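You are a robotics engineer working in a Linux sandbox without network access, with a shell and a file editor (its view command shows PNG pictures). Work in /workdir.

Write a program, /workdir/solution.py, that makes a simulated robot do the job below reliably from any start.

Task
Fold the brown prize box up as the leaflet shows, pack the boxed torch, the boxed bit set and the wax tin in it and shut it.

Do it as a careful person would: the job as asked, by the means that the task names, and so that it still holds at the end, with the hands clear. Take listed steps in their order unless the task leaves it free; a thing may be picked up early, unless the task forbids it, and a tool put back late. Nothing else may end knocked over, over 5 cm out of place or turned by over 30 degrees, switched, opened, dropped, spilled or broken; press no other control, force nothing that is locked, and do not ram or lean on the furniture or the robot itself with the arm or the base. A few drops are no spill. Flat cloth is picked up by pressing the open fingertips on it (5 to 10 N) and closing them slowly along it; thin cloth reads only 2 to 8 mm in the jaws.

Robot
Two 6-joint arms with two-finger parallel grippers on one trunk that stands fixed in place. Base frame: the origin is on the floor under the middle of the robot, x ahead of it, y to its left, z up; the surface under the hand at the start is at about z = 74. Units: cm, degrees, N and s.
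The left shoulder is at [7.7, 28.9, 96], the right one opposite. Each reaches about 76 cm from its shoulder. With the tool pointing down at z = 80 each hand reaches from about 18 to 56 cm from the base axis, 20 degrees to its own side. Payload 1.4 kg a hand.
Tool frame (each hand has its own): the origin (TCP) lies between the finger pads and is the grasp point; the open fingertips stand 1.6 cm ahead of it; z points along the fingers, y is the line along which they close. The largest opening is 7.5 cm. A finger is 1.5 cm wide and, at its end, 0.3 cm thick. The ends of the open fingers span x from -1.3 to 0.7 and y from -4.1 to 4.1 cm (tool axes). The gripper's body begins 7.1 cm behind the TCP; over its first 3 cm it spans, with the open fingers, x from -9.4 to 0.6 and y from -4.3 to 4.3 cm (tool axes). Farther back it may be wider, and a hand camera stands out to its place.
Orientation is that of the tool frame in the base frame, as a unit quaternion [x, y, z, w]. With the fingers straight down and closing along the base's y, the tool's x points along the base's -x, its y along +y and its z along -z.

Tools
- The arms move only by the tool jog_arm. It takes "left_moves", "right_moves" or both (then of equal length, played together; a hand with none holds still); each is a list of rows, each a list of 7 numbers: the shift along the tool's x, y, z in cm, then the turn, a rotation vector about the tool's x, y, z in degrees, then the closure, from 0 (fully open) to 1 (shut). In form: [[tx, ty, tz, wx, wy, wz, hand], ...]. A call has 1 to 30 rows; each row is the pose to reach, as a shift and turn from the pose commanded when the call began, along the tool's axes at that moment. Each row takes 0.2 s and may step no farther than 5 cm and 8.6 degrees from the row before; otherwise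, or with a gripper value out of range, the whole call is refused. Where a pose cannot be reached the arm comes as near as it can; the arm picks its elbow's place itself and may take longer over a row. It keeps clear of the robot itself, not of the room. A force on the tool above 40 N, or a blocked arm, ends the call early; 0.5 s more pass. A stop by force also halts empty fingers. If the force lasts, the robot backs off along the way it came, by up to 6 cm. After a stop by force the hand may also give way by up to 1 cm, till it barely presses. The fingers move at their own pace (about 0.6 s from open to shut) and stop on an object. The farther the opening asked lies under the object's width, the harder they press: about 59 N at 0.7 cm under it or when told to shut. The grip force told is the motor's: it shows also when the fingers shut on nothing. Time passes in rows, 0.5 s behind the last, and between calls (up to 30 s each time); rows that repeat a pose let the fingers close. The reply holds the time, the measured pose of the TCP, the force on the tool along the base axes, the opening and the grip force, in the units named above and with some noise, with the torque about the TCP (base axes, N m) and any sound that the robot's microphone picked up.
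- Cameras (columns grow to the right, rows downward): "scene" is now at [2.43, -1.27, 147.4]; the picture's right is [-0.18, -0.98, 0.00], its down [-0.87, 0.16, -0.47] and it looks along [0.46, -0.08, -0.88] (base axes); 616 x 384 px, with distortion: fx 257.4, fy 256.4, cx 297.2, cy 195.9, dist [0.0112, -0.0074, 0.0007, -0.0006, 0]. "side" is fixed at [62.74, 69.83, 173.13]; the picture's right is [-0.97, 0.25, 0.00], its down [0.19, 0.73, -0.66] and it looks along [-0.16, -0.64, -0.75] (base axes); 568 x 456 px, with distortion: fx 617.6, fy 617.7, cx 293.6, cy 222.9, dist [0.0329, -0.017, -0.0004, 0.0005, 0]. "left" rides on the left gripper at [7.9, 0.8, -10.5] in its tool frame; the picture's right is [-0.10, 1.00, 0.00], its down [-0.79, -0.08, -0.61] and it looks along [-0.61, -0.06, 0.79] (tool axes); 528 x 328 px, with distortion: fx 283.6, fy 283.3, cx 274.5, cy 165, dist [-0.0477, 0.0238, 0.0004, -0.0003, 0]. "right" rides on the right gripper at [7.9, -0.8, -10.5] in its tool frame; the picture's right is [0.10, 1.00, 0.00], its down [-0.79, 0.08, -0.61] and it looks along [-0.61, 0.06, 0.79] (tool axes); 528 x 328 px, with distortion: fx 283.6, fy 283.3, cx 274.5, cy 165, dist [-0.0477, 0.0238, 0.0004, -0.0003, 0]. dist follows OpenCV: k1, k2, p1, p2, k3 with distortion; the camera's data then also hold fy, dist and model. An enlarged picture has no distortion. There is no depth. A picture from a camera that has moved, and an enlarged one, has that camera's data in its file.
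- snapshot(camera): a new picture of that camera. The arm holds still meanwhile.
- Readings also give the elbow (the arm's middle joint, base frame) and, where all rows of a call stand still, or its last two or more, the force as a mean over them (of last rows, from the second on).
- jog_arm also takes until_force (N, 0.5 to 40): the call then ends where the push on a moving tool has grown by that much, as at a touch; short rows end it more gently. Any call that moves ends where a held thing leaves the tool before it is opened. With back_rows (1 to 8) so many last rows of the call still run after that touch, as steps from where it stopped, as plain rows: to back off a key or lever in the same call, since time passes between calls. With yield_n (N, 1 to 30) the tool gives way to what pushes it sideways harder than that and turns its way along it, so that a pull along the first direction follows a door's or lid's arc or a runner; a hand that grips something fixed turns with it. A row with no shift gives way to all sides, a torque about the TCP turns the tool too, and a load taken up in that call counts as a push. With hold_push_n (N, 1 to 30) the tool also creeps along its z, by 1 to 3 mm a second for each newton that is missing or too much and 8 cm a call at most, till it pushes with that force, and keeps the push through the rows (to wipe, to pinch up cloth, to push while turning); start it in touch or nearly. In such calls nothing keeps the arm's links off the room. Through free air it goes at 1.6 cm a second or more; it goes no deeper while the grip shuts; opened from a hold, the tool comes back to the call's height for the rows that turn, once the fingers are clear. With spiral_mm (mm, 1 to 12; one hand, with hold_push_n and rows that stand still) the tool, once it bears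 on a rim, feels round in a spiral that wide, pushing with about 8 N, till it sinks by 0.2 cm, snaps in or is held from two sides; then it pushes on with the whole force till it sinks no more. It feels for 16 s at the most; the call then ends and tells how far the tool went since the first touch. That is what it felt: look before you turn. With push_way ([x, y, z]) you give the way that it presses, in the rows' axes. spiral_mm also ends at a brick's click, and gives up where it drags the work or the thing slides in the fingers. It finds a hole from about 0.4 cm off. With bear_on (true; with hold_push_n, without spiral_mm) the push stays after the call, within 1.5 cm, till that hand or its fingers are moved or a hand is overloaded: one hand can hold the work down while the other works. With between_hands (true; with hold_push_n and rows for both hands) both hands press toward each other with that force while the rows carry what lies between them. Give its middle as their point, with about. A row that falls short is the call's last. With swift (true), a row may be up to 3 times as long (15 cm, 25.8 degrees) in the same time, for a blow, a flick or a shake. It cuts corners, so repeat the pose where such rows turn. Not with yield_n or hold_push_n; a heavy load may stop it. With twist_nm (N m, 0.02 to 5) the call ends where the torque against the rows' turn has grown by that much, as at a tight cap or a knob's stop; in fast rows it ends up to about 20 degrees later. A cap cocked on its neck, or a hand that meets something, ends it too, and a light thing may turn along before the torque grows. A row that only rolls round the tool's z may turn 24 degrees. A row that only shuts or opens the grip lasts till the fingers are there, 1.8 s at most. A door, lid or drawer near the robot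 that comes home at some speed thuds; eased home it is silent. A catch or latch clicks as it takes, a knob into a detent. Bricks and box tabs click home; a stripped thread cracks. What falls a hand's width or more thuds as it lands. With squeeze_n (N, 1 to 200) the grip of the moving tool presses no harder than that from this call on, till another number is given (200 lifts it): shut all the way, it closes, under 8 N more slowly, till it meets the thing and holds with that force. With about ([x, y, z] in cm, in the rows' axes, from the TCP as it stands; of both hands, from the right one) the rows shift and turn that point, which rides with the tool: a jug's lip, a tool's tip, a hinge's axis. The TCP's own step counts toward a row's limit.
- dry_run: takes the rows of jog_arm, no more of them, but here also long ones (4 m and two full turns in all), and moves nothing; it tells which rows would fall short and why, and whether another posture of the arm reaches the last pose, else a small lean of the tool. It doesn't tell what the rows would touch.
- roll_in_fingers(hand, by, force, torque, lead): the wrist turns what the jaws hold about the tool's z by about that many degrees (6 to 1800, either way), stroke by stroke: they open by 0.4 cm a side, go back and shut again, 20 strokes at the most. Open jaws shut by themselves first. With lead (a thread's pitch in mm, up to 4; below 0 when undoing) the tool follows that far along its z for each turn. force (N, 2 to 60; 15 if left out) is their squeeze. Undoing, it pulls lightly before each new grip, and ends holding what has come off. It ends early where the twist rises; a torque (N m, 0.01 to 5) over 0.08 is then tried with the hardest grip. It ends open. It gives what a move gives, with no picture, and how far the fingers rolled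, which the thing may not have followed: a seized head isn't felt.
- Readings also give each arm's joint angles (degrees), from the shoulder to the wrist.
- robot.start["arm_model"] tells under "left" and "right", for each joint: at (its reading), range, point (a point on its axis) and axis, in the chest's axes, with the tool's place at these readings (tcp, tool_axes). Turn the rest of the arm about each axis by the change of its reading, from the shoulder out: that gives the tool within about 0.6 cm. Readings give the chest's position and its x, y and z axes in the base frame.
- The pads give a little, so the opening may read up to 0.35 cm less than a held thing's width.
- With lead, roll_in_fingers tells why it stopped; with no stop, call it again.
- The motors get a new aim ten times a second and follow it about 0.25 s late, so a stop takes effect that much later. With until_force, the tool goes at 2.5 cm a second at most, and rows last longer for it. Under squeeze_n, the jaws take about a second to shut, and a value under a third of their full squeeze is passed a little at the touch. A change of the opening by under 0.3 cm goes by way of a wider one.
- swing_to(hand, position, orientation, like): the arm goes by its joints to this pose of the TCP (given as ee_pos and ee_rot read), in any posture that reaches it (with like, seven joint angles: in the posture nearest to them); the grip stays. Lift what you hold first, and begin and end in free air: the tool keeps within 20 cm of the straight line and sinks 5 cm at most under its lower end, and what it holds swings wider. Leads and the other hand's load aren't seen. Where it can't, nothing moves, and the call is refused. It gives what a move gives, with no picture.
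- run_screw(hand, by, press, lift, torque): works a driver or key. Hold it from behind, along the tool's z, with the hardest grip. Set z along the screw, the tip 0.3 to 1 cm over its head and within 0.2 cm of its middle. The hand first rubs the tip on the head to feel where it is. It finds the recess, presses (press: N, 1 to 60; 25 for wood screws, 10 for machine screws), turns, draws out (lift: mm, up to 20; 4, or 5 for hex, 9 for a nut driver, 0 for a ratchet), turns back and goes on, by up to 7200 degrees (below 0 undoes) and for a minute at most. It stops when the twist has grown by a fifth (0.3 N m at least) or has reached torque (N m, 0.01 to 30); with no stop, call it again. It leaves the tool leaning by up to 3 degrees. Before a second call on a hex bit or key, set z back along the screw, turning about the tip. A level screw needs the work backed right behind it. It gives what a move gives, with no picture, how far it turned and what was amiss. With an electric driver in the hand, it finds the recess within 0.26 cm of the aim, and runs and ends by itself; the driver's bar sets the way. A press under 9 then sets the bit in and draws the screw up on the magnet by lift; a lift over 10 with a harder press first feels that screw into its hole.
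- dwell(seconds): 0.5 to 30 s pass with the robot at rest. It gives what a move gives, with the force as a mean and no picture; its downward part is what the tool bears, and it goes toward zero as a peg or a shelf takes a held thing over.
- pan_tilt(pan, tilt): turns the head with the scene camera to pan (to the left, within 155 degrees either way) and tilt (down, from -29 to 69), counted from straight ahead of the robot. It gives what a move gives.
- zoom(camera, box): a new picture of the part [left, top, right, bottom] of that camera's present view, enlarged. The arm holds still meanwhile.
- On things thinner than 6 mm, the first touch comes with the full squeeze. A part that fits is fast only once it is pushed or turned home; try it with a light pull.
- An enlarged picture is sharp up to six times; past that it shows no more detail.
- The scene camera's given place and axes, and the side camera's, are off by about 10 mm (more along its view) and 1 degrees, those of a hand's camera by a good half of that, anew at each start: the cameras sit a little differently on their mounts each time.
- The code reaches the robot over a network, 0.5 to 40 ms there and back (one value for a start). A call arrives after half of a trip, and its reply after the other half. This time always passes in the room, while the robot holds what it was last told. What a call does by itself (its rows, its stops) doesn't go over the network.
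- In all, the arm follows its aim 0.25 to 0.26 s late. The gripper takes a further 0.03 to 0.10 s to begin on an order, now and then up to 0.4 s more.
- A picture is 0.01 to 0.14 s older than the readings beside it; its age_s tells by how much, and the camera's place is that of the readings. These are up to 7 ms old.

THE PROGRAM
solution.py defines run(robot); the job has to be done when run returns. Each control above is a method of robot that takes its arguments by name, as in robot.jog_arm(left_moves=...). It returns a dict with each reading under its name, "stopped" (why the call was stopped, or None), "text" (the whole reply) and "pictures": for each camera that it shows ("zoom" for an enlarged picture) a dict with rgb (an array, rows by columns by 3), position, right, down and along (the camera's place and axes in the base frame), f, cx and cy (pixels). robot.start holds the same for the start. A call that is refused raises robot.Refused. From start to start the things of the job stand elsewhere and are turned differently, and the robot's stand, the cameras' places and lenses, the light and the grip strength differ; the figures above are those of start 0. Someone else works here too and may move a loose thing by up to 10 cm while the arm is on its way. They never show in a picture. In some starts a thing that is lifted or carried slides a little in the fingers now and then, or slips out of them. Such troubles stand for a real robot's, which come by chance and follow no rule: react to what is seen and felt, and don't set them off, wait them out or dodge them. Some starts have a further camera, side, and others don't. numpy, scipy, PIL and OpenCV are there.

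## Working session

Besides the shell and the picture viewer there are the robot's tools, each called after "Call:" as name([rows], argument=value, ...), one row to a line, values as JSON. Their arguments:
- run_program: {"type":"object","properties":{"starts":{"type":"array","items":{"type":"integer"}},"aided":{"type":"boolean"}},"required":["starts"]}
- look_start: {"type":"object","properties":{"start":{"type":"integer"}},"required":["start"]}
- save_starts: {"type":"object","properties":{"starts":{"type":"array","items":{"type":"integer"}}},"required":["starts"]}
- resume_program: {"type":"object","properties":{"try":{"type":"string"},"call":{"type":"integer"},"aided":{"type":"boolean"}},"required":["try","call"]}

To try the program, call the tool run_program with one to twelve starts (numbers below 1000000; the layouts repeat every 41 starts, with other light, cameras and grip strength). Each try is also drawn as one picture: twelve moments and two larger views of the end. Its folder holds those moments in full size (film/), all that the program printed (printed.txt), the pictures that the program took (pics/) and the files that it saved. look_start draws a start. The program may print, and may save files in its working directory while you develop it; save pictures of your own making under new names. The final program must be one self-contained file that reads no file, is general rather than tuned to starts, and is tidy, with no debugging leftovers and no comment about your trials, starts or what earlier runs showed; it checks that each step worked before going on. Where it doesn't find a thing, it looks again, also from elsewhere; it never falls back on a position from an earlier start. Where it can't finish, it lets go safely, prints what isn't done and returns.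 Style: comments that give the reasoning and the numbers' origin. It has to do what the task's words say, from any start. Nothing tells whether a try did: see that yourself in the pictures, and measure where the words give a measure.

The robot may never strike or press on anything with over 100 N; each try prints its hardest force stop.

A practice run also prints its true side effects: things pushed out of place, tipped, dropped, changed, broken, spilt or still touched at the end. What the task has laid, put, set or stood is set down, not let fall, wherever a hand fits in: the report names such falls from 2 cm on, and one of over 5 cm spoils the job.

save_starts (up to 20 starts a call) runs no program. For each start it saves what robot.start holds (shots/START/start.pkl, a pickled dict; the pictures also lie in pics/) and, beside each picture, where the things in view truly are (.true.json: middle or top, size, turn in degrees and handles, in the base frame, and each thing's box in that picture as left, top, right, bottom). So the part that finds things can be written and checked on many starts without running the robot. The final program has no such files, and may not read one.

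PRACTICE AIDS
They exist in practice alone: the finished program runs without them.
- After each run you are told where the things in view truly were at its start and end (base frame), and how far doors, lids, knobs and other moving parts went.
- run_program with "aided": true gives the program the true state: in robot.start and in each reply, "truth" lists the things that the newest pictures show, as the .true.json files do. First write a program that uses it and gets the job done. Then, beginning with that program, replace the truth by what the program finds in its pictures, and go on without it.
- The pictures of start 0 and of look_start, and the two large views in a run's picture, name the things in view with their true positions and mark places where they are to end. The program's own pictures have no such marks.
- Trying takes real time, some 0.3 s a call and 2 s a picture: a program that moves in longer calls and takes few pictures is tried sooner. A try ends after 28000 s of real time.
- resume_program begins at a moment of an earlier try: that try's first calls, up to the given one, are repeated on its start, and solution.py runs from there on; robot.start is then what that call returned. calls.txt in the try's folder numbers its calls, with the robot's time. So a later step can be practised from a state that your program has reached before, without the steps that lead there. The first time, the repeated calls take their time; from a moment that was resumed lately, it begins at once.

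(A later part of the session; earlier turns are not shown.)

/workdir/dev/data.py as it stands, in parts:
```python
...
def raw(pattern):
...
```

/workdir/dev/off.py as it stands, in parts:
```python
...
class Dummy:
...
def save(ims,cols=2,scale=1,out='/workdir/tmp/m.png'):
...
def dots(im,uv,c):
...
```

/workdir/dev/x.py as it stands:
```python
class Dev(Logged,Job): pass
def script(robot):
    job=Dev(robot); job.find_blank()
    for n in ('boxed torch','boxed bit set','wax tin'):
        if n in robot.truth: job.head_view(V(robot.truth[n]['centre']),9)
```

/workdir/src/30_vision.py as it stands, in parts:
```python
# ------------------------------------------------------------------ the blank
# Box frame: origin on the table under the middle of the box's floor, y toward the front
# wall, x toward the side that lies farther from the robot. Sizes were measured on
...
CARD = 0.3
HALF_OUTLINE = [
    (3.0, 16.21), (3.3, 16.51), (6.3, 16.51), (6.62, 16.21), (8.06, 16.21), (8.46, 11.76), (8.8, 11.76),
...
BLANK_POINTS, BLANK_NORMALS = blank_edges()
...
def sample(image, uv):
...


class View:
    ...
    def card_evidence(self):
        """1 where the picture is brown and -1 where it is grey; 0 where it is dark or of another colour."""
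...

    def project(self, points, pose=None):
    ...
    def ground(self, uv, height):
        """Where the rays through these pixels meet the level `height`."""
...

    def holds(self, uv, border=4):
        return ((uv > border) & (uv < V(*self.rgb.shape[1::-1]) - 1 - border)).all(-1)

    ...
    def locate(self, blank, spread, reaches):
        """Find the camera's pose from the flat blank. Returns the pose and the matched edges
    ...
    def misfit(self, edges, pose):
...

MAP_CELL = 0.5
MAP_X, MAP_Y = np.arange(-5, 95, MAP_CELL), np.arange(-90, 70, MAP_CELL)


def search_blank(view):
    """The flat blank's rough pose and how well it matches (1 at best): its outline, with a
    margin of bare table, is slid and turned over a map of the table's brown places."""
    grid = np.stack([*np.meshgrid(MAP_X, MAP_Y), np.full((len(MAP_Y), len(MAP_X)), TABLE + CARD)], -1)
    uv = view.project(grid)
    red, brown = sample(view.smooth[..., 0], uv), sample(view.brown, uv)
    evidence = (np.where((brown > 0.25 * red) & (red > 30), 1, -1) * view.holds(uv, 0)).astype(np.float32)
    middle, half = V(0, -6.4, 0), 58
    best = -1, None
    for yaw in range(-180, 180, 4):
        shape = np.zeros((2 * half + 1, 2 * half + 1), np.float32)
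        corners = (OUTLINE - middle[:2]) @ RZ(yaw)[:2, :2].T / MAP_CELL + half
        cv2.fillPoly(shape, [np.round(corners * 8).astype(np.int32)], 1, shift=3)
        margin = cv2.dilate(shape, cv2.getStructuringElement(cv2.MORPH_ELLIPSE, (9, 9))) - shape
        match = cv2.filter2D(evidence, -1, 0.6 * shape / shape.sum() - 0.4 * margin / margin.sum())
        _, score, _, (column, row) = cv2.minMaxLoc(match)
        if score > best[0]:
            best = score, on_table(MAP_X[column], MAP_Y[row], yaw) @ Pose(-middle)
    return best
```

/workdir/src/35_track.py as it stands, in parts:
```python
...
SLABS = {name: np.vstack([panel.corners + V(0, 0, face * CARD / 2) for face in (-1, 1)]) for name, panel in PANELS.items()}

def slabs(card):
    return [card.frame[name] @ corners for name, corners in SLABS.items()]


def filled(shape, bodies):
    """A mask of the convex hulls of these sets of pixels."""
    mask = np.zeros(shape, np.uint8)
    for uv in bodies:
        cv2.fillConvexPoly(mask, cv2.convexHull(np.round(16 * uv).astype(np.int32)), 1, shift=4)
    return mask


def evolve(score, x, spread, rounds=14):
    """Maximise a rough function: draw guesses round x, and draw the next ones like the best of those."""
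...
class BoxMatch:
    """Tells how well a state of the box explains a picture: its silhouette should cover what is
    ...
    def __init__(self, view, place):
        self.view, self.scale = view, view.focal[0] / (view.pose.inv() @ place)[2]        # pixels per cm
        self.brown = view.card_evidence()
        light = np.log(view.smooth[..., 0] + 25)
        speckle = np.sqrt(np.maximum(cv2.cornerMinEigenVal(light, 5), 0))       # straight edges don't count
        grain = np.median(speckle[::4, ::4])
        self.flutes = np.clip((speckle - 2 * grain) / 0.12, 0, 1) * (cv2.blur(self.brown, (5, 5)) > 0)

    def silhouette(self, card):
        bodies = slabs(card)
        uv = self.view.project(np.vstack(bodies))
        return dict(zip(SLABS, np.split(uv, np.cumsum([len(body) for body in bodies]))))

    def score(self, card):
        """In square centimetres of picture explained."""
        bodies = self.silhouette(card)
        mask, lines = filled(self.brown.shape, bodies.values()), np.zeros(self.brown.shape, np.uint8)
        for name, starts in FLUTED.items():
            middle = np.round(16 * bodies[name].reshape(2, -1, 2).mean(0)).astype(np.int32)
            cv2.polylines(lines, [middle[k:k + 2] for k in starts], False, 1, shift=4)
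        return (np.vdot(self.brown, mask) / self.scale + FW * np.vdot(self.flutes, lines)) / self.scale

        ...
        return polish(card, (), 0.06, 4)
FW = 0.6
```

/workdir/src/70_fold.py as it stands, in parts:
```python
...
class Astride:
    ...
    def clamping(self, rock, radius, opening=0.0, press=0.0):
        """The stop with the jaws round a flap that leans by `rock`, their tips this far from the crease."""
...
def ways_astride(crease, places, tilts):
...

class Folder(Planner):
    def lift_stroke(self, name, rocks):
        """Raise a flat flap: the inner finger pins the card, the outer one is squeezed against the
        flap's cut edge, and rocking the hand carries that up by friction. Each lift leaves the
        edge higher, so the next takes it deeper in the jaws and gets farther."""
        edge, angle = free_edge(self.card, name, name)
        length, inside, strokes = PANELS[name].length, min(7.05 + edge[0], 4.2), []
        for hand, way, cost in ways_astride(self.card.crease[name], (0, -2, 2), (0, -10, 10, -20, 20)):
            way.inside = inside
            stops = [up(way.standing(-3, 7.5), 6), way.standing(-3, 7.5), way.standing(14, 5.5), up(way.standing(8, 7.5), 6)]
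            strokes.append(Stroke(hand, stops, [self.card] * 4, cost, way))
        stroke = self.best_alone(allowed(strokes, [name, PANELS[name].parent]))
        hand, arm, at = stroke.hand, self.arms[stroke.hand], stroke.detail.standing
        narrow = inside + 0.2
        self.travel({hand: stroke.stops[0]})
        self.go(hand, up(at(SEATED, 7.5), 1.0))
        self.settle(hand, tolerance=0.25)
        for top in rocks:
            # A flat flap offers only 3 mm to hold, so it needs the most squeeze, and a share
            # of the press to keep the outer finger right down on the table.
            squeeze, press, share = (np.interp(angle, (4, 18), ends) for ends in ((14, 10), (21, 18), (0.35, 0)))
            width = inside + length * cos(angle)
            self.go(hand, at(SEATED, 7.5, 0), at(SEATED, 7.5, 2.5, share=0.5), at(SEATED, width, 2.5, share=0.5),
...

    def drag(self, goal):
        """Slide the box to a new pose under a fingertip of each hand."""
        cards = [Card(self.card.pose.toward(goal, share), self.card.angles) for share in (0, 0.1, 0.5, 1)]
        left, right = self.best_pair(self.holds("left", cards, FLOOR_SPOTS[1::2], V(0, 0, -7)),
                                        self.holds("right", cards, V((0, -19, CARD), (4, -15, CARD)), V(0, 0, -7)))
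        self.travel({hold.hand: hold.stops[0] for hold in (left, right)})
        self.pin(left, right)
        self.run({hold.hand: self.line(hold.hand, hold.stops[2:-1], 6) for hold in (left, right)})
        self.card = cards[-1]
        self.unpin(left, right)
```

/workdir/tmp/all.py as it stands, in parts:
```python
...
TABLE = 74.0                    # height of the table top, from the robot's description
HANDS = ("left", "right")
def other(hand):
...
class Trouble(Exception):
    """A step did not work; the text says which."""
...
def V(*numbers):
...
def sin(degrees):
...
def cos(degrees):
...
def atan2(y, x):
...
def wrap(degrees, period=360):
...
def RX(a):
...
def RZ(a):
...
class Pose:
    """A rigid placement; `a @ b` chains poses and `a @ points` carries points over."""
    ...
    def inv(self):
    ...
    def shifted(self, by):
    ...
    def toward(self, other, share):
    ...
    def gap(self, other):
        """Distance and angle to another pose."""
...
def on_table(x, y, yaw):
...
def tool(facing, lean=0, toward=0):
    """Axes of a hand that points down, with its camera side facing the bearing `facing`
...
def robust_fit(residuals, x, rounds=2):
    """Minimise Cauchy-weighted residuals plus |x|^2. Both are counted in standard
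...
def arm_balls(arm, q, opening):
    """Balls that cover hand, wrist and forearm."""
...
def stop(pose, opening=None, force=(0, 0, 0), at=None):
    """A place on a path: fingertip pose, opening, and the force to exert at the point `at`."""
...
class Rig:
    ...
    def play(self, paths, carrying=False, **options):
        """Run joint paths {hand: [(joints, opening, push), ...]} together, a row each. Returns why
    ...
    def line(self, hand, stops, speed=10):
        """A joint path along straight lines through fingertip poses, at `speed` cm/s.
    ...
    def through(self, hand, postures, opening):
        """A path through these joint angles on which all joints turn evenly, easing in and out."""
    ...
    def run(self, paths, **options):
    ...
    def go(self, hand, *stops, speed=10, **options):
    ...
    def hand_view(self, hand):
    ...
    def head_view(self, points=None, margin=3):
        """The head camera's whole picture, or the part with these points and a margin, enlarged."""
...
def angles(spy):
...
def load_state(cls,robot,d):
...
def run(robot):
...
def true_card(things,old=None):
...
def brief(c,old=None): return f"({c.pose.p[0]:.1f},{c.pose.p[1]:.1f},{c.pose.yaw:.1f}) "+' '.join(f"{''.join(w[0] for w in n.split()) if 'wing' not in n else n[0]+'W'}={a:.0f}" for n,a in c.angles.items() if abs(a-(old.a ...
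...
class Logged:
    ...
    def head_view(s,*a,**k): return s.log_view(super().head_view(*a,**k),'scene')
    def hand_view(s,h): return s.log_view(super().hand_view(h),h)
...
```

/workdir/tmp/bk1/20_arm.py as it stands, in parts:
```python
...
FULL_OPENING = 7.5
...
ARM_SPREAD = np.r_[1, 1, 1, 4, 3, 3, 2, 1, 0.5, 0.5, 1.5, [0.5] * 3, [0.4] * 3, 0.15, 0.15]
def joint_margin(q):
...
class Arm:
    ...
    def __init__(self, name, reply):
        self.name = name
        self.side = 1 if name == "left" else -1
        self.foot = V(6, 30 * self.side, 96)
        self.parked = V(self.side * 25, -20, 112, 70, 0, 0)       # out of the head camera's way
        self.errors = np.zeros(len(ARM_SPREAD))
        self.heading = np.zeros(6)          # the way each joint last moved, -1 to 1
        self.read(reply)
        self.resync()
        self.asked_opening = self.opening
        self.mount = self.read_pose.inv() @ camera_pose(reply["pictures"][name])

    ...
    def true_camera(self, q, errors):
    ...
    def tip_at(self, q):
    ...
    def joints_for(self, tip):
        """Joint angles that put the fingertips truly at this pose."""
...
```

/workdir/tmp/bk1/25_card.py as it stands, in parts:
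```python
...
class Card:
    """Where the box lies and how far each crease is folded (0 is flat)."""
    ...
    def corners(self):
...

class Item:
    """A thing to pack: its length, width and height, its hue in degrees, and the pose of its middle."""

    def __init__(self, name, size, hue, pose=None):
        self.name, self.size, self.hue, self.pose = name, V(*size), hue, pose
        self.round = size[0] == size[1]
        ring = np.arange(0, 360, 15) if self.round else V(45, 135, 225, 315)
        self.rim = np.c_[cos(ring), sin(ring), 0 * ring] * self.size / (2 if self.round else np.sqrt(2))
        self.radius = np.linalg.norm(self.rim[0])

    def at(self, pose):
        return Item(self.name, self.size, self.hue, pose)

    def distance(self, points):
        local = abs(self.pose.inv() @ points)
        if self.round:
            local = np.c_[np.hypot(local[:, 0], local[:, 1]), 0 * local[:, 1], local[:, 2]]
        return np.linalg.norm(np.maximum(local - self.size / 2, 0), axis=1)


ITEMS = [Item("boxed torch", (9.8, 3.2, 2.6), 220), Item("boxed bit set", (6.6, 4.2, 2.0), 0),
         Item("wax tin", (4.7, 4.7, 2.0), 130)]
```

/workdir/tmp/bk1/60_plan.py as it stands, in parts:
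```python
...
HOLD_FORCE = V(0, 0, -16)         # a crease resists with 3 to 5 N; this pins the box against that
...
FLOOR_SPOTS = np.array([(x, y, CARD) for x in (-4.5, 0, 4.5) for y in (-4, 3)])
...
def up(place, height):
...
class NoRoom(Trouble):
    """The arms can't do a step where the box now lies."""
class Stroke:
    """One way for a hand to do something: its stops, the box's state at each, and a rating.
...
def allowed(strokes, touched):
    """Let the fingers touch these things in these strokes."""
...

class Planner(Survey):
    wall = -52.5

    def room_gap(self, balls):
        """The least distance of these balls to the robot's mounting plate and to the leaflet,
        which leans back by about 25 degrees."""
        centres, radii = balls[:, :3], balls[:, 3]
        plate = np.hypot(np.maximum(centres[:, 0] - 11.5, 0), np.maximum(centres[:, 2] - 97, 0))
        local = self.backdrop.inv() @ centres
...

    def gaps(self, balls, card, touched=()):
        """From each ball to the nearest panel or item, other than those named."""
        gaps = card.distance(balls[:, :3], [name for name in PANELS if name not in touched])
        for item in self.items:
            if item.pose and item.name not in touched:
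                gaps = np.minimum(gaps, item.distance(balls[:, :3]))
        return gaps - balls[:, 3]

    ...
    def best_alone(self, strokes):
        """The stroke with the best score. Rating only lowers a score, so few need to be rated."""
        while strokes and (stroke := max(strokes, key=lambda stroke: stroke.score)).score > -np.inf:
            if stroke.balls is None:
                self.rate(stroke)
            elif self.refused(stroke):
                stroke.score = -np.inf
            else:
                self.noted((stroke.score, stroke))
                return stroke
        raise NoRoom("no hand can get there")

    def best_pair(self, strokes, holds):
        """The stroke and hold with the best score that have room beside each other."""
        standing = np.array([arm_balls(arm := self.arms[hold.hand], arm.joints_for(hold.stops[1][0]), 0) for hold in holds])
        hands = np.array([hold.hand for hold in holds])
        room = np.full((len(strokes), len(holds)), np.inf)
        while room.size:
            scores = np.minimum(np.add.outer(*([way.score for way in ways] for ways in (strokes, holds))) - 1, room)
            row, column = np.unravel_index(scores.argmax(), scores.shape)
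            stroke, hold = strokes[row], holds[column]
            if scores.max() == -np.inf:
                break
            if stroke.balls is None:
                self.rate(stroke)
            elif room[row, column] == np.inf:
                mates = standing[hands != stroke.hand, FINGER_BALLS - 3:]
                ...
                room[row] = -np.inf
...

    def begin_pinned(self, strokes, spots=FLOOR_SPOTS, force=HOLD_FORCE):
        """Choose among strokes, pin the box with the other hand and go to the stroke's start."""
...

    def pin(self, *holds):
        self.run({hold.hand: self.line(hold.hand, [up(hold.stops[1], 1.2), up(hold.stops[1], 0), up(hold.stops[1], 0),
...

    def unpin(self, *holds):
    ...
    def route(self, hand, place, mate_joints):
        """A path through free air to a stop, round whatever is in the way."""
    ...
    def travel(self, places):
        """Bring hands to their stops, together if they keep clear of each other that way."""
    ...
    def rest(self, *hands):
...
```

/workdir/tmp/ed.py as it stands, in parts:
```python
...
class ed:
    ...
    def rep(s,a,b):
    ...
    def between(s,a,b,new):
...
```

View /workdir/tmp/m.png

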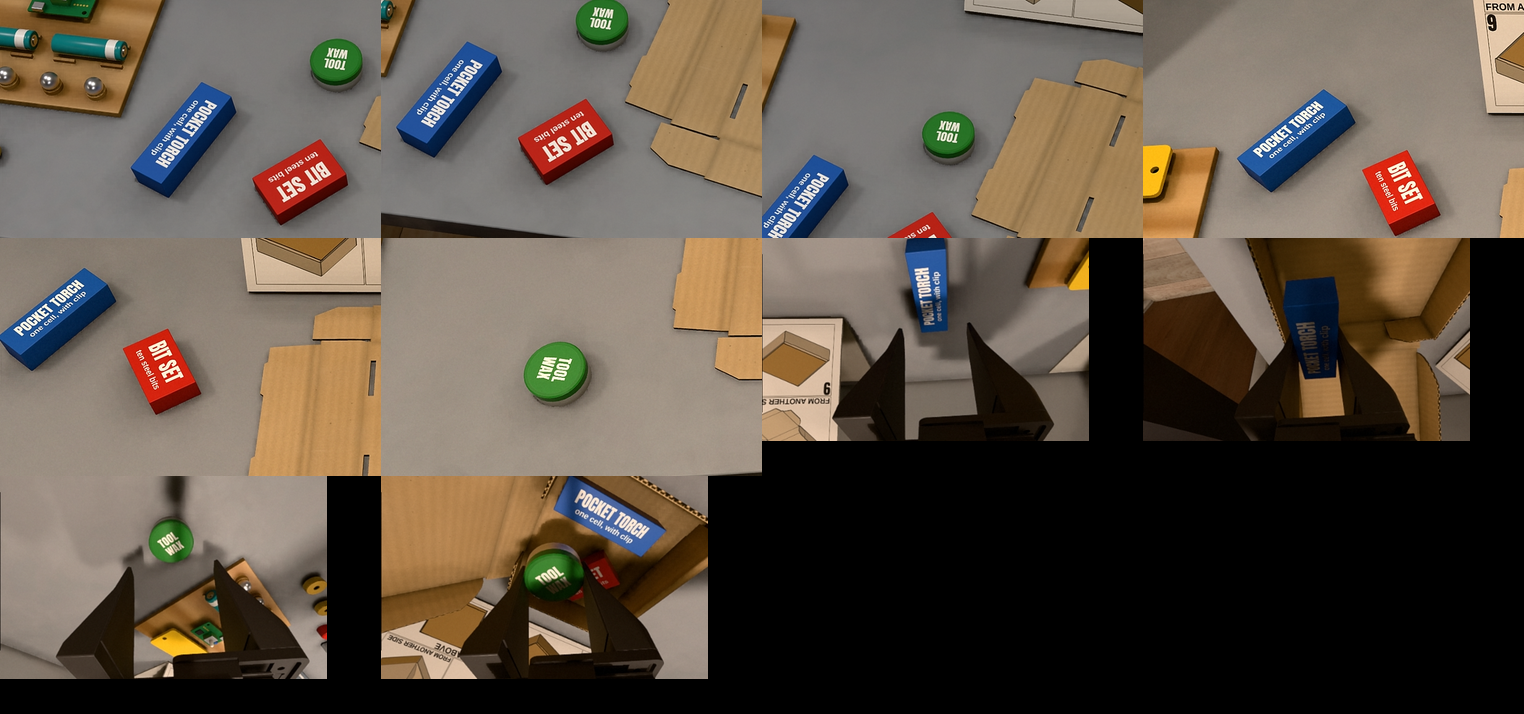

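```bash
cd /workdir && cp -r src tmp/bk2 && PYTHONPATH=tmp python - <<'E'
from ed import ed
with ed('src/20_arm.py') as f: f.rep('V(self.side * 25, -20, 112, 70, 0, 0)','V(self.side * 17, -20, 112, 70, 0, 0)')
with ed('src/25_card.py') as f:
    f.between('\n\nclass Item:',None,'''
class Item:
    """A thing to pack: its length, width and height, its hue in degrees, how far down from
    its top that colour goes, and the pose of its middle."""

    def __init__(self, name, size, hue, painted, pose=None):
        self.name, self.size, self.hue, self.painted, self.pose = name, V(*size), hue, painted, pose
        self.round = size[0] == size[1]
        ring = np.arange(0, 360, 22.5) if self.round else V(45, 135, 225, 315)
        self.rim = np.c_[cos(ring), sin(ring), 0 * ring] * self.size / (2 if self.round else np.sqrt(2))
        self.radius = np.linalg.norm(self.rim[0])

    def at(self, pose):
        return Item(self.name, self.size, self.hue, self.painted, pose)

    def distance(self, points):
        local = abs(self.pose.inv() @ points)
        if self.round:
            local = np.c_[np.hypot(local[:, 0], local[:, 1]), 0 * local[:, 1], local[:, 2]]
        return np.linalg.norm(np.maximum(local - self.size / 2, 0), axis=1)


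ITEMS = [Item("boxed torch", (9.8, 3.2, 2.6), 220, 2.6), Item("boxed bit set", (6.6, 4.2, 2.0), 352, 2.0),
         Item("wax tin", (4.7, 4.7, 2.0), 122, 0.8)]
''')
with ed('src/30_vision.py') as f:
    f.between('# Box frame: origin','HALF_OUTLINE = [','# The flat blank\'s outline and slots in the box frame; the cameras are calibrated on them.\n\n')
    f.between('MAP_CELL = 0.5',None,'')
    f.s=f.s.rstrip()+'\n'
    f.rep('''    def holds(self, uv''','''    def scale(self, place):
        """Pixels per centimetre at a place."""
        return self.focal[0] / (self.pose.inv() @ place)[2]

    def holds(self, uv''')
with ed('src/35_track.py') as f:
    f.rep('FW * np.vdot','0.6 * np.vdot')
    f.between('def slabs(card)','def filled','''def silhouettes(view, card):
    """The pixels of each panel's corners."""
    bodies = [card.frame[name] @ corners for name, corners in SLABS.items()]
    return dict(zip(SLABS, np.split(view.project(np.vstack(bodies)), np.cumsum([len(body) for body in bodies]))))


def disc(width):
    return cv2.getStructuringElement(cv2.MORPH_ELLIPSE, (int(width) | 1,) * 2)


def broad_area(mask, width, scale):
    """The area of those parts of a mask that are at least this wide (all in cm)."""
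    return cv2.morphologyEx(mask.astype(np.uint8), cv2.MORPH_OPEN, disc(width * scale)).sum() / scale ** 2


''')
    f.rep('view.focal[0] / (view.pose.inv() @ place)[2]        # pixels per cm','view.scale(place)')
    f.between('    def silhouette(self','    def score(self, card)','''    def misfit(self, card):
        """The area of bare table inside this state's silhouette, and of card just outside it."""
        mask = filled(self.brown.shape, silhouettes(self.view, card).values())
        wrong = np.where(mask, -self.brown, self.brown * cv2.dilate(mask, disc(3 * self.scale))) > 0.5
        return broad_area(wrong, 0.7, self.scale)

''')
    f.rep('self.silhouette(card)','silhouettes(self.view, card)')
    f.between('FW = 0.6',None,'''

MAP_CELL = 0.5
MAP_X, MAP_Y = np.arange(-5, 95, MAP_CELL), np.arange(-90, 70, MAP_CELL)


def search_box(view, card, turns):
    """How well the box, folded as it is, matches anywhere on the table (1 at best), and its rough
    pose there: its silhouette, with a margin of bare table, is slid and turned over a map of what is brown."""
    uv = view.project(np.stack([*np.meshgrid(MAP_X, MAP_Y), np.full((len(MAP_Y), len(MAP_X)), TABLE)], -1))
    evidence, half, best = sample(view.card_evidence(), uv) * view.holds(uv, 0), 70, (-1, None)
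    for turn in turns:
        turned = Card(card.pose @ Pose(R=RZ(turn)), card.angles)
        shape = filled((2 * half + 1,) * 2, [(view.ground(body, TABLE) - card.pose.p)[:, :2] / MAP_CELL + half
                                             for body in silhouettes(view, turned).values()])
        margin = cv2.dilate(shape, disc(9)) - shape
        match = cv2.filter2D(evidence, -1, 0.6 * shape / shape.sum() - 0.4 * margin / margin.sum())
        _, score, _, (column, row) = cv2.minMaxLoc(match)
        if score > best[0]:
            best = score, on_table(MAP_X[column], MAP_Y[row], turned.pose.yaw)
    return best


def search_item(view, item, card, near):
    """The item's pose, or None: its shape is fitted to each patch of its colour, and of
    those that fit well the one nearest to the place `near` is taken."""
    hue, vivid, light = np.moveaxis(cv2.cvtColor(view.smooth, cv2.COLOR_RGB2HSV), -1, 0)
    coloured = ((abs(wrap(hue - item.hue)) < 22) & (vivid > 0.35) & (light > 18)).astype(np.uint8)
    patches, _ = cv2.findContours(cv2.morphologyEx(coloured, cv2.MORPH_CLOSE, disc(0.6 * view.scale(near))),
                                  cv2.RETR_EXTERNAL, cv2.CHAIN_APPROX_SIMPLE)
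    walls = filled(coloured.shape, [body for name, body in silhouettes(view, card).items() if card.angles[name] > 30])
    body = np.vstack([item.rim + V(0, 0, item.size[2] / 2 - down) for down in (0, item.painted)])
    found = []
    for hull in (cv2.convexHull(patch)[:, 0] for patch in patches if cv2.contourArea(patch) > 30):
        centre, sides, yaw = cv2.minAreaRect(view.ground(hull, TABLE + item.size[2])[:, :2].astype(np.float32))
        if not 0.3 < np.prod(sides) / item.size[:2].prod() < 2.5:
            continue
        level = item.size[2] / 2 + CARD * (card.distance(V((*centre, TABLE)), ["floor"])[0] < CARD)
        low = np.maximum(hull.min(0) - np.ptp(hull, axis=0).max(), 0)
        window = tuple(map(slice, low[::-1], (hull.max(0) + np.ptp(hull, axis=0).max())[::-1]))
        seen = filled(coloured.shape, [hull])[window]
        bare = (seen | walls[window]) == 0          # behind a wall the item may go on unseen

        def overlap(x):
            shape = filled(seen.shape, [view.project(on_table(*x) @ (body + V(0, 0, level))) - low])
            return np.count_nonzero(shape & seen) / np.count_nonzero(seen | shape & bare)

        x = evolve(overlap, V(*centre, yaw + 90 * (sides[0] < sides[1])), (0.7, 0.7, 12), 10)
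        if overlap(x) > 0.6:
            found.append((overlap(x) - np.linalg.norm(x[:2] - near[:2]) / 100, on_table(*x).shifted(V(0, 0, level))))
    return max(found, key=lambda pair: pair[0])[1] if found else None


def steps_across(view, frame, offsets, along):
    """How much brighter the table's level is just beyond each line x = offset of a frame than
    just before it, at these places along the line and in each colour. Thin dark lines don't count."""
    def brightest(reach):
        points = V(*product(offsets, along, [0]))[:, None] + np.outer(reach, V(1, 0, 0))
        return np.log(sample(view.smooth, view.project(frame @ points)).max(1) + 20)
    return (brightest((0.4, 0.8, 1.2)) - brightest((-0.4, -1.0, -1.6))).reshape(len(offsets), len(along), 3)


def search_leaflet(view, blank):
    """A frame at the left end of the foot of the white leaflet that stands behind the blank; x points into it."""
    offsets, along, best = np.arange(13, 32, 0.4), np.arange(-20, 45), (-1, None)
    for turn in range(-40, 41, 2):
        frame = blank @ Pose((0, -6, 0), RZ(turn))
        scores = np.percentile(steps_across(view, frame, offsets, along[5:36:2]).min(2), 30, axis=1)
        if scores.max() > best[0]:
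            best = scores.max(), frame @ Pose((offsets[scores.argmax()], 0, 0))
    step, foot = best
    shows = steps_across(view, foot, (-0.8, 0, 0.8), along).min(2).max(0) > step / 2
    return foot @ Pose((0, along[np.cumsum(shows - 0.5).argmax()] + 1, 0))


def search_table_edge(view, blank, leaflet):
    """Where the table ends toward the robot, as an x of the leaflet's frame: the first long line beside the blank."""
    x, y, _ = leaflet.inv() @ blank.p
    offsets = np.arange(x - 4, x - 30, -0.4)
    steps = np.percentile(abs(steps_across(view, leaflet, offsets, y + np.arange(18, 56, 2))).max(2), 25, axis=1)
    return offsets[np.argmax(steps >= min(0.1, steps.max()))]
''')
with ed('src/60_plan.py') as f:
    f.between('class Planner(Survey):','    def gaps(','''class Planner(Rig):
    """Chooses strokes that the arms can do, and ways to them."""

    def __init__(self, robot):
        super().__init__(robot)
        self.card, self.items = None, []
        self.leaflet, self.table_edge, self.wall, self.clutter = None, None, None, None
        self.chance = np.random.default_rng(0)
        self.variety = 0.0          # chance costs make a further try at a step differ from the last

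    def room_gap(self, balls):
        """The least distance of these balls to the robot's mounting plate, to the leaflet, which leans
        back by about 25 degrees, to the right-hand limit, and to low things left of the items."""
        (x, y, z), local = balls[:, :3].T, self.leaflet.inv() @ balls[:, :3]
        plate = np.hypot(np.maximum(x - 11.5, 0), np.maximum(z - 97, 0))
        leaflet = np.maximum(0.4 * local[:, 2] - local[:, 0], local[:, 1])
        clutter = np.maximum(self.clutter - y, z - TABLE - 4)
        return (np.min([plate, leaflet, y - self.wall, clutter], 0) - balls[:, 3]).min()

    def vary(self, strokes):
        for stroke, extra in zip(strokes, self.chance.uniform(0, self.variety, len(strokes))):
            stroke.cost, stroke.score = stroke.cost + extra, stroke.score - extra

''')
    f.rep('if item.pose and item.name not in touched','if item.name not in touched')
    f.rep('''so few need to be rated."""\n''','''so few need to be rated."""\n        self.vary(strokes)\n''')
    f.rep('''have room beside each other."""\n''','''have room beside each other."""\n        self.vary(strokes + holds)\n''')
    f.between('    def begin_pinned(','    def pin(','')
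with ed('src/70_fold.py') as f:
    f.rep('class Folder(Planner):\n','''class Folder(Survey):
    def begin_pinned(self, strokes, spots=FLOOR_SPOTS, force=HOLD_FORCE):
        """Choose among strokes, pin the box with the other hand and go to the stroke's start."""
        if not strokes:
            raise NoRoom("no hand can get there")
        cards = [strokes[0].cards[k] for k in np.linspace(0, strokes[0].shared - 1, 5).astype(int)]
        stroke, hold = self.best_pair(strokes, [hold for hand in HANDS for hold in self.holds(hand, cards, spots, force)])
        self.approach({hold.hand: hold.stops[0], stroke.hand: stroke.stops[0]})
        self.pin(hold)
        return stroke, hold

''')
    f.rep('self.travel({hand: stroke.stops[0]})','self.approach({hand: stroke.stops[0]})')
    f.between('    def drag(self, goal):',None,'''    def drag(self, goal):
        """Slide the blank to a new pose under a fingertip of each hand."""
        cards = [Card(self.card.pose.toward(goal, share), self.card.angles) for share in (0, 0.1, 0.5, 1)]
        left, right = self.best_pair(self.holds("left", cards, FLOOR_SPOTS[1::2], V(0, 0, -7)),
                                     self.holds("right", cards, V((0, -19, CARD), (4, -15, CARD)), V(0, 0, -7)))
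        self.approach({hold.hand: hold.stops[0] for hold in (left, right)})
        self.pin(left, right)
        self.run({hold.hand: self.line(hold.hand, hold.stops[2:-1], 6) for hold in (left, right)})
        self.card = cards[-1]
        self.unpin(left, right)

    def slide(self, goal):
        """Once the sides stand fast, one hand can take the box by a side and slide it to a new pose."""
        cards = [Card(self.card.pose.toward(goal, share), self.card.angles) for share in (0, 0, 0.5, 1, 1)]
        strokes = []
        for side in "near side", "far side":
            for hand, way, cost in ways_astride(self.card.crease[side], (0, -3, 3), range(-30, 31, 15)):
                grip = self.card.pose.inv() @ way.clamping(0, 2.9)[0]
                stops = [up(stop(card.pose @ grip, 2), height) for card, height in zip(cards, (4.5, 0, 0, 0, 4.5))]
                strokes += allowed([Stroke(hand, stops, cards, cost)], [side])
        stroke = self.best_alone(strokes)
        hand, (above, first, middle, last, away) = stroke.hand, stroke.stops
        self.approach({hand: above})
        self.go(hand, first, stop(first[0], 0), first[0], middle[0], last[0], last[0], last, last, away, speed=7)
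        self.card = cards[-1]
''')
E
git mv 2>/dev/null; rm src/50_survey.py; cat > src/65_survey.py <<'E'


# ------------------------------------------------------------------ looking

LOOK_MARGIN = 4


class Moved(Trouble):
    """Something no longer lies where it was seen."""


class Ready(Exception):
    """Ends the rehearsal of a step: a way to do it has been found."""


class Survey(Planner):
    """Finds the things, calibrates the head camera and both arms on the flat blank, and keeps watch."""

    def __init__(self, robot):
        super().__init__(robot)
        self.pan = robot.start["head pan, tilt"][0]
        self.last_look, self.wary, self.rehearsing = None, True, False

    def look_round(self, search, what):
        """Turn the head from side to side until `search` finds something in its picture."""
        for turn in (0, 25, -25, 50, -50):
            self.robot.pan_tilt(pan=self.pan + turn, tilt=58)
            found = search(self.head_view())
            if found:
                self.pan += turn
                return found
        raise Trouble("the %s was not found" % what)

    def find_box(self, cards, turns):
        def search(view):
            score, pose = max((search_box(view, card, turns) for card in cards), key=lambda pair: pair[0])
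            return pose if score > 0.5 else None
        return self.look_round(search, "box")

    def find_item(self, item, view):
        """Look for an item in this wide picture and then, enlarged, where it seems to be."""
        def search(wide):
            rough = search_item(wide, item, self.card, (item.pose or self.card.pose).p) or item.pose
            return rough and search_item(self.head_view(rough.p[None], 8), item, self.card, rough.p)
        item.pose = search(view) or self.look_round(search, item.name)
        self.clutter = max(self.clutter, (item.pose @ item.rim)[:, 1].max() + 3.5)

    def survey(self):
        self.run({hand: self.through(hand, [arm.parked], FULL_OPENING) for hand, arm in self.arms.items()})
        blank = self.find_box([Card(on_table(40, 0, 0))], range(-180, 180, 4))
        wide, view = self.lenses["scene"], self.head_view(Card(blank).corners, 6)
        fix = view.locate(blank, (2, 2), (24, 12, 6, 3, 3))[0] @ view.pose.inv()
        # All is measured against the blank from here on. The search gave its turn only roughly.
        untwist = Pose(blank.p, RZ(-fix.yaw)) @ Pose(-blank.p)
        self.card, self.head_fix = Card(untwist @ blank), untwist @ fix
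        wide = self.head_view()
        self.leaflet = search_leaflet(wide, self.card.pose)
        self.table_edge = search_table_edge(wide, self.card.pose, self.leaflet)
        # Toward the right, only the room that the parked arm or the blank takes up is known to be free.
        self.wall, self.clutter = min(-47, self.card.corners[:, 1].min() - 5), self.card.corners[:, 1].max()
        self.items = [item.at(None) for item in ITEMS]
        for item in self.items:
            self.find_item(item, wide)
        for arm in self.arms.values():
            self.calibrate(arm)

    def calibration_tour(self, arm, count):
        """Postures over the blank that show it well and differ as much as possible."""
        lens, blank, options = self.lenses[arm.name], self.card.pose, []
        for a in self.chance.uniform(-1, 1, (4000, 6)):
            place = blank @ (V(0, -3, 13) + a[:3] * V(12, 20, 5))
            bearing = atan2(*(arm.foot - place)[1::-1])
            q = arm.joints_for(Pose(place, RZ(bearing) @ RX(40 * a[3]) @ tool(110 * a[4], 20 + 35 * a[5])))
            if joint_margin(q) < 8:
                continue
            uv = lens.project(blank @ BLANK_POINTS, arm.true_camera(q, arm.errors))
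            seen = lens.holds(uv, 25) & (uv[:, 1] < 0.62 * lens.rgb.shape[0])        # the fingers fill the rest
            if min((abs(BLANK_NORMALS[seen, :2]) > 0.7).sum(0)) < 30:
                continue
            balls = arm_balls(arm, q, FULL_OPENING)
            if min(self.room_gap(balls), (balls[:, 2] - balls[:, 3]).min() - TABLE) > 5.5:
                options.append(q)
        if len(options) < count:
            raise Trouble("the blank is out of the %s hand's reach" % arm.name)
        options = np.array(options)
        scaled = options / options.std(0)
        chosen = [np.linalg.norm(scaled - scaled.mean(0), axis=1).argmin()]
        while len(chosen) < count:
            chosen.append(cdist(scaled, scaled[chosen]).min(1).argmax())
        tour = [chosen.pop(0)]
        while chosen:
            tour.append(min(chosen, key=lambda k: abs(options[k] - options[tour[-1]]).max()))
            chosen.remove(tour[-1])
        return options[tour]

    def calibrate(self, arm):
        """Find the errors in the arm's readings from its camera's pictures of the blank."""
        def misfits(errors, shots):
            return [view.misfit(edges, arm.true_camera(q, errors)) for view, q, edges in shots]

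        def fit(shots):
            arm.errors = ARM_SPREAD * robust_fit(lambda x: np.concatenate(misfits(x * ARM_SPREAD, shots)) / 6,
                                                 arm.errors / ARM_SPREAD, 3)[0]

        for _ in range(3):
            arm.errors, before, shots = 0 * ARM_SPREAD, self.card, []
            for q in self.calibration_tour(arm, 12):
                path = self.route(arm.name, stop(arm.tip_at(q), FULL_OPENING), self.arms[other(arm.name)].q)
                self.play({arm.name: path + path[-1:] * 2})
                view = self.hand_view(arm.name)
                _, edges = view.locate(before.pose, (1.5, 4), (40, 30, 20, 12, 6, 3, 3))
                if len(edges[0]) > 50:
                    shots.append((view, arm.link_angles, edges))
                    fit(shots)
            self.note_cal(arm, shots, misfits(arm.errors, shots))
            shots = [shot for shot, off in zip(shots, misfits(arm.errors, shots)) if np.sqrt(np.mean(off ** 2)) < 3]
            self.observe(before)
            if len(shots) >= 8 and (before.pose.gap(self.card.pose) < V(0.4, 1.2)).all():
                return fit(shots)
        raise Trouble("the %s arm could not be calibrated" % arm.name)

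    def observe(self, *guesses):
        """Take the hands away and see where the box lies and how it is folded."""
        self.rest(*HANDS)
        for attempt in range(3):
            if attempt:
                pose = self.find_box(guesses, range(-60, 61, 4)) if attempt == 1 else self.card.pose
                guesses = [Card(pose, guess.angles) for guess in guesses]
            points = np.vstack([guess.corners for guess in guesses])
            match = BoxMatch(self.head_view(points, LOOK_MARGIN), guesses[0].pose.p)
            self.card, self.last_look = match.best(guesses), (points, match.brown)
            self.note_fit(match.misfit(self.card))
            if match.misfit(self.card) < 12 and match.view.holds(match.view.project(self.card.corners)).all():
                return

    def approach(self, places):
        """Bring hands to the start of a stroke, and make sure that nobody has moved the box meanwhile."""
        if self.rehearsing:
            raise Ready
        self.travel(places)
        if self.wary:
            points, before = self.last_look
            view = self.head_view(points, LOOK_MARGIN)
            gained = broad_area((before < -0.7) & (view.card_evidence() > 0.7), 0.4, view.scale(self.card.pose.p))
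            self.note_gain(gained)
            if gained > 3:
                raise Moved("the box has been moved")
E
cat > dev/t3.py <<'E'
import sys;sys.path.insert(0,'/workdir/dev')
from data import *
import time
for name,v,view,S in raw('067*/view_0003.pkl'):
    j=load_state(Job,Dummy(),S[max(S)]); t=time.time(); sc,b=search_box(view,Card(on_table(40,0,0)),range(-180,180,4)); t1=time.time()-t
    view.pose=j.head_fix@view.pose; T=S[max(S)]['truth']; fix=j.box@true_card(T.values()).pose.inv(); I=fix.inv()
    L=search_leaflet(view,j.box); e=search_table_edge(view,j.box,L)
    print(name,'%.2f'%sc,brief(Card(b)),'leaf',(I@L).p[:2],round((I@L).yaw),'edge %.1f'%e,'%.1f %.1f'%(t1,time.time()-t))
    Z=[w for _,_,w,_ in raw(name+'/view_000[567].pkl')]
    for it,z in zip(ITEMS,Z):
        for w in (view,z):
            t=time.time(); p=search_item(w,it,Card(j.box),j.box.p if w is view else p.p); k=T[it.name]
            print('  ',(I@p).p[:2]-k['centre'][:2],'' if it.round else round(wrap((I@p).yaw-k['yaw'],180)),'%.2f'%(time.time()-t),end='')
    print()
for name,v,view,S in raw('064*/view_04[3-7]*.pkl'):
    j=load_state(Job,Dummy(),S[v['n']]); print(v['n'],v['cam'],end=' ')
    for it,o in zip(ITEMS,j.items):
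        k={t['name']:t for t in v['fresh']}.get(it.name)
        if k:
            P=j.fix@Pose(k['centre'],RZ(k['yaw'])); p=search_item(view,it,j.card,P.p)
            print(it.name[-3:],p and ((p.p-P.p).round(1),'' if it.round else round(wrap(p.yaw-P.yaw,180))),end=' ')
    print()
E
OMP_NUM_THREADS=1 python dev/t3.py 2>&1 | sed 's/array//g'
```

```text
/workdir/tmp/all.py:574: RuntimeWarning: invalid value encountered in cast
  cv2.fillConvexPoly(mask, cv2.convexHull(np.round(16 * uv).astype(np.int32)), 1, shift=4)
067_start1 0.87 (48.5,-4.0,-12.0)  leaf [69.61 19.14] -2 edge -25.2 0.4 0.5
   [ 0.38 -0.28] -1 0.03   [ 0.22 -0.19] 1 0.03   [ 0.18 -0.13] 0 0.02   [ 0.11 -0.15] 0 0.03   [ 0.12 -0.38]  0.03   [ 0.1  -0.12]  0.02
067_start17 0.88 (40.5,-7.0,4.0)  leaf [60.72  9.62] 0 edge -32.0 0.4 0.5
   [ 0.01 -0.13] 0 0.02   [-0.06 -0.1 ] 0 0.03   [ 0.13 -0.13] 0 0.02   [ 0.1  -0.08] 0 0.03   [-0.05 -0.23]  0.03   [-0.01 -0.11]  0.02
067_start19 0.76 (36.5,-17.5,-20.0)  leaf [54.53  6.76] 3 edge -30.6 0.4 0.5
   [ 0.17 -0.34] 0 0.03   [ 0.07 -0.26] 0 0.03   [ 0.13 -0.31] -1 0.02   [ 0.09 -0.2 ] -1 0.03   [ 0.11 -0.34]  0.03   [ 0.17 -0.22]  0.02
067_start2 0.91 (36.0,-6.5,4.0)  leaf [52.72  9.52] -1 edge -33.8 0.4 0.5
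   [-0.1  -0.18] -2 0.02   [-0.04 -0.13] 0 0.03   [ 0.12 -0.15] -1 0.02   [ 0.03 -0.16] 0 0.03   [ 0.1  -0.08]  0.03   [ 0.07 -0.16]  0.03
067_start9 0.59 (33.5,-35.0,-44.0)  leaf [ 56.91 -33.23] -51 edge -38.8 0.4 0.5
   [-0.09 -0.06] 0 0.02   [-0.08 -0.16] -1 0.03   [-0.07 -0.1 ] 4 0.03   [-0.05 -0.16] 0 0.03   [-0.04 -0.14]  0.03   [-0.07 -0.2 ]  0.02
433 scene rch None set None tin None 
436 left rch (([-0.1, -0.3,  0. ]), 0) Traceback (most recent call last):
  File "/workdir/dev/t3.py", line 20, in <module>
    P=j.fix@Pose(k['centre'],RZ(k['yaw'])); p=search_item(view,it,j.card,P.p)
                                              ~~~~~~~~~~~^^^^^^^^^^^^^^^^^^^^
  File "/workdir/tmp/all.py", line 675, in search_item
    patches, _ = cv2.findContours(cv2.morphologyEx(coloured, cv2.MORPH_CLOSE, disc(0.6 * view.scale(near))),
                                                                              ~~~~^^^^^^^^^^^^^^^^^^^^^^^^
  File "/workdir/tmp/all.py", line 562, in disc
    return cv2.getStructuringElement(cv2.MORPH_ELLIPSE, (int(width) | 1,) * 2)
           ~~~~~~~~~~~~~~~~~~~~~~~~~^^^^^^^^^^^^^^^^^^^^^^^^^^^^^^^^^^^^^^^^^^
cv2.error: OpenCV(4.12.0) /io/opencv/modules/imgproc/src/filterengine.hpp:367: error: (-215:Assertion failed) anchor.inside(Rect(0, 0, ksize.width, ksize.height)) in function 'normalizeAnchor'
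```

```bash
cd /workdir && PYTHONPATH=tmp python - <<'E'
from ed import ed
with ed('src/35_track.py') as f:
    f.between('def search_table_edge',None,'''def search_table_edge(view, blank, leaflet):
    """A frame on the table's front edge, with x toward the blank: the nearest long line at which the
    blue-grey top begins."""
    offsets, along = np.arange(-5, -35, -0.4), np.arange(-30, 56, 2)
    frames = [on_table(*blank.p[:2], leaflet.yaw + turn) for turn in range(-10, 11)]
    scores = V(*[np.clip(steps_across(view, frame, offsets, along)[..., 2], -0.25, 0.25).mean(1) for frame in frames])
    turn, offset = np.unravel_index((scores * 0.97 ** -offsets).argmax(), scores.shape)
    return frames[turn] @ Pose((offsets[offset], 0, 0))
''')
    f.between('def silhouettes','def disc','''def silhouettes(project, card):
    """Each panel's corners, projected."""
    bodies = [card.frame[name] @ corners for name, corners in SLABS.items()]
    return dict(zip(SLABS, np.split(project(np.vstack(bodies)), np.cumsum([len(body) for body in bodies]))))


''')
    f.between('        shape = filled((2 * half','        margin =','        shape = filled((2 * half + 1,) * 2, silhouettes(onto_map, turned).values())\n')
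    f.rep('''of what is brown."""\n''','''of what is brown."""
    def onto_map(points):
        rays = points - view.pose.p
        return (points + rays * (TABLE - points[:, 2:]) / rays[:, 2:] - card.pose.p)[:, :2] / MAP_CELL + half

''')
    f.rep('silhouettes(self.view,','silhouettes(self.view.project,'); f.rep('silhouettes(view,','silhouettes(view.project,')
with ed('src/30_vision.py') as f: f.rep('self.focal[0] / (self.pose.inv() @ place)[2]','self.focal[0] / max((self.pose.inv() @ place)[2], 8)')
with ed('dev/t3.py') as f: f.rep("'edge %.1f'%e","'edge',(I@e).p[:2],round((I@e).yaw)"); f.rep("    for it,z in zip(ITEMS,Z):","    for it,z in zip(ITEMS[:0],Z):"); f.rep("    print()\nfor","for")
E
OMP_NUM_THREADS=1 python dev/t3.py 2>&1 | sed 's/array//g'
```

```text
/workdir/tmp/all.py:574: RuntimeWarning: invalid value encountered in cast
  cv2.fillConvexPoly(mask, cv2.convexHull(np.round(16 * uv).astype(np.int32)), 1, shift=4)
067_start1 0.87 (48.5,-4.0,-12.0)  leaf [69.61 19.14] -2 edge [33.2  -4.57] 0 0.4 0.5
067_start17 0.88 (40.5,-7.0,4.0)  leaf [60.72  9.62] 0 edge [28.22 -6.61] 0 0.4 0.5
067_start19 0.76 (36.5,-17.5,-20.0)  leaf [54.53  6.76] 3 edge [ 21.99 -17.76] -1 0.4 0.5
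067_start2 0.91 (36.0,-6.5,4.0)  leaf [52.72  9.52] -1 edge [18.85 -7.3 ] 0 0.4 0.5
067_start9 0.59 (33.5,-35.0,-44.0)  leaf [ 56.91 -33.23] -51 edge [ 18.08 -22.52] -44 0.4 0.5
433 scene rch None set None tin None 
436 left rch (([-0.1, -0.3,  0. ]), 0) set None tin None 
440 left rch None set None tin None 
444 scene rch (([ 0.8, -0.2,  0. ]), -2) set None tin None 
453 right rch None set (([ 0.3, -0.2,  0. ]), 0) tin (([ 0.1, -0.3,  0. ]), '') 
457 right rch (([ 0. , -0.2,  0. ]), 0) set None tin None 
461 scene rch (([ 0.7, -0.2,  0. ]), 0) set (([ 0.1, -0. ,  0. ]), 2) tin None 
464 left rch None set None tin (([-0.1, -0.3,  0. ]), '') 
468 left rch (([ 0.2, -0.2,  0. ]), -2) set None tin None 
472 scene rch (([ 0.7, -0.2,  0. ]), -3) set (([ 0.1, -0.1,  0. ]), 0) tin (([ 0.2, -0.1,  0. ]), '') 
```

```bash
cd /workdir && PYTHONPATH=tmp python - <<'E'
from ed import ed
with ed('src/35_track.py') as f: f.rep('np.round(16 * uv).astype','np.round(16 * np.clip(uv, -5000, 5000)).astype')
E
cat > dev/t4.py <<'E'
import sys;sys.path.insert(0,'/workdir/dev')
from data import *
ims=[]
for name,v,view,S in raw('064*/view_04[47][24].pkl'):
    j=load_state(Job,Dummy(),S[v['n']]); im=view.rgb.copy()
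    for it in ITEMS:
        k={t['name']:t for t in v['fresh']}.get(it.name)
        if k:
            P=j.fix@Pose(k['centre'],RZ(k['yaw'])); p=search_item(view,it,j.card,P.p)
            dots(im,view.project(P@(it.rim+V(0,0,it.size[2]/2))),(255,255,0))
            if p: dots(im,view.project(p@(it.rim+V(0,0,it.size[2]/2))),(0,255,255))
    dots(im,view.project(j.card.corners),(255,255,255)); ims.append(im[40:340,120:520])
save(ims,2,1.4)
E
python dev/t4.py
```

```text
(no output)
```

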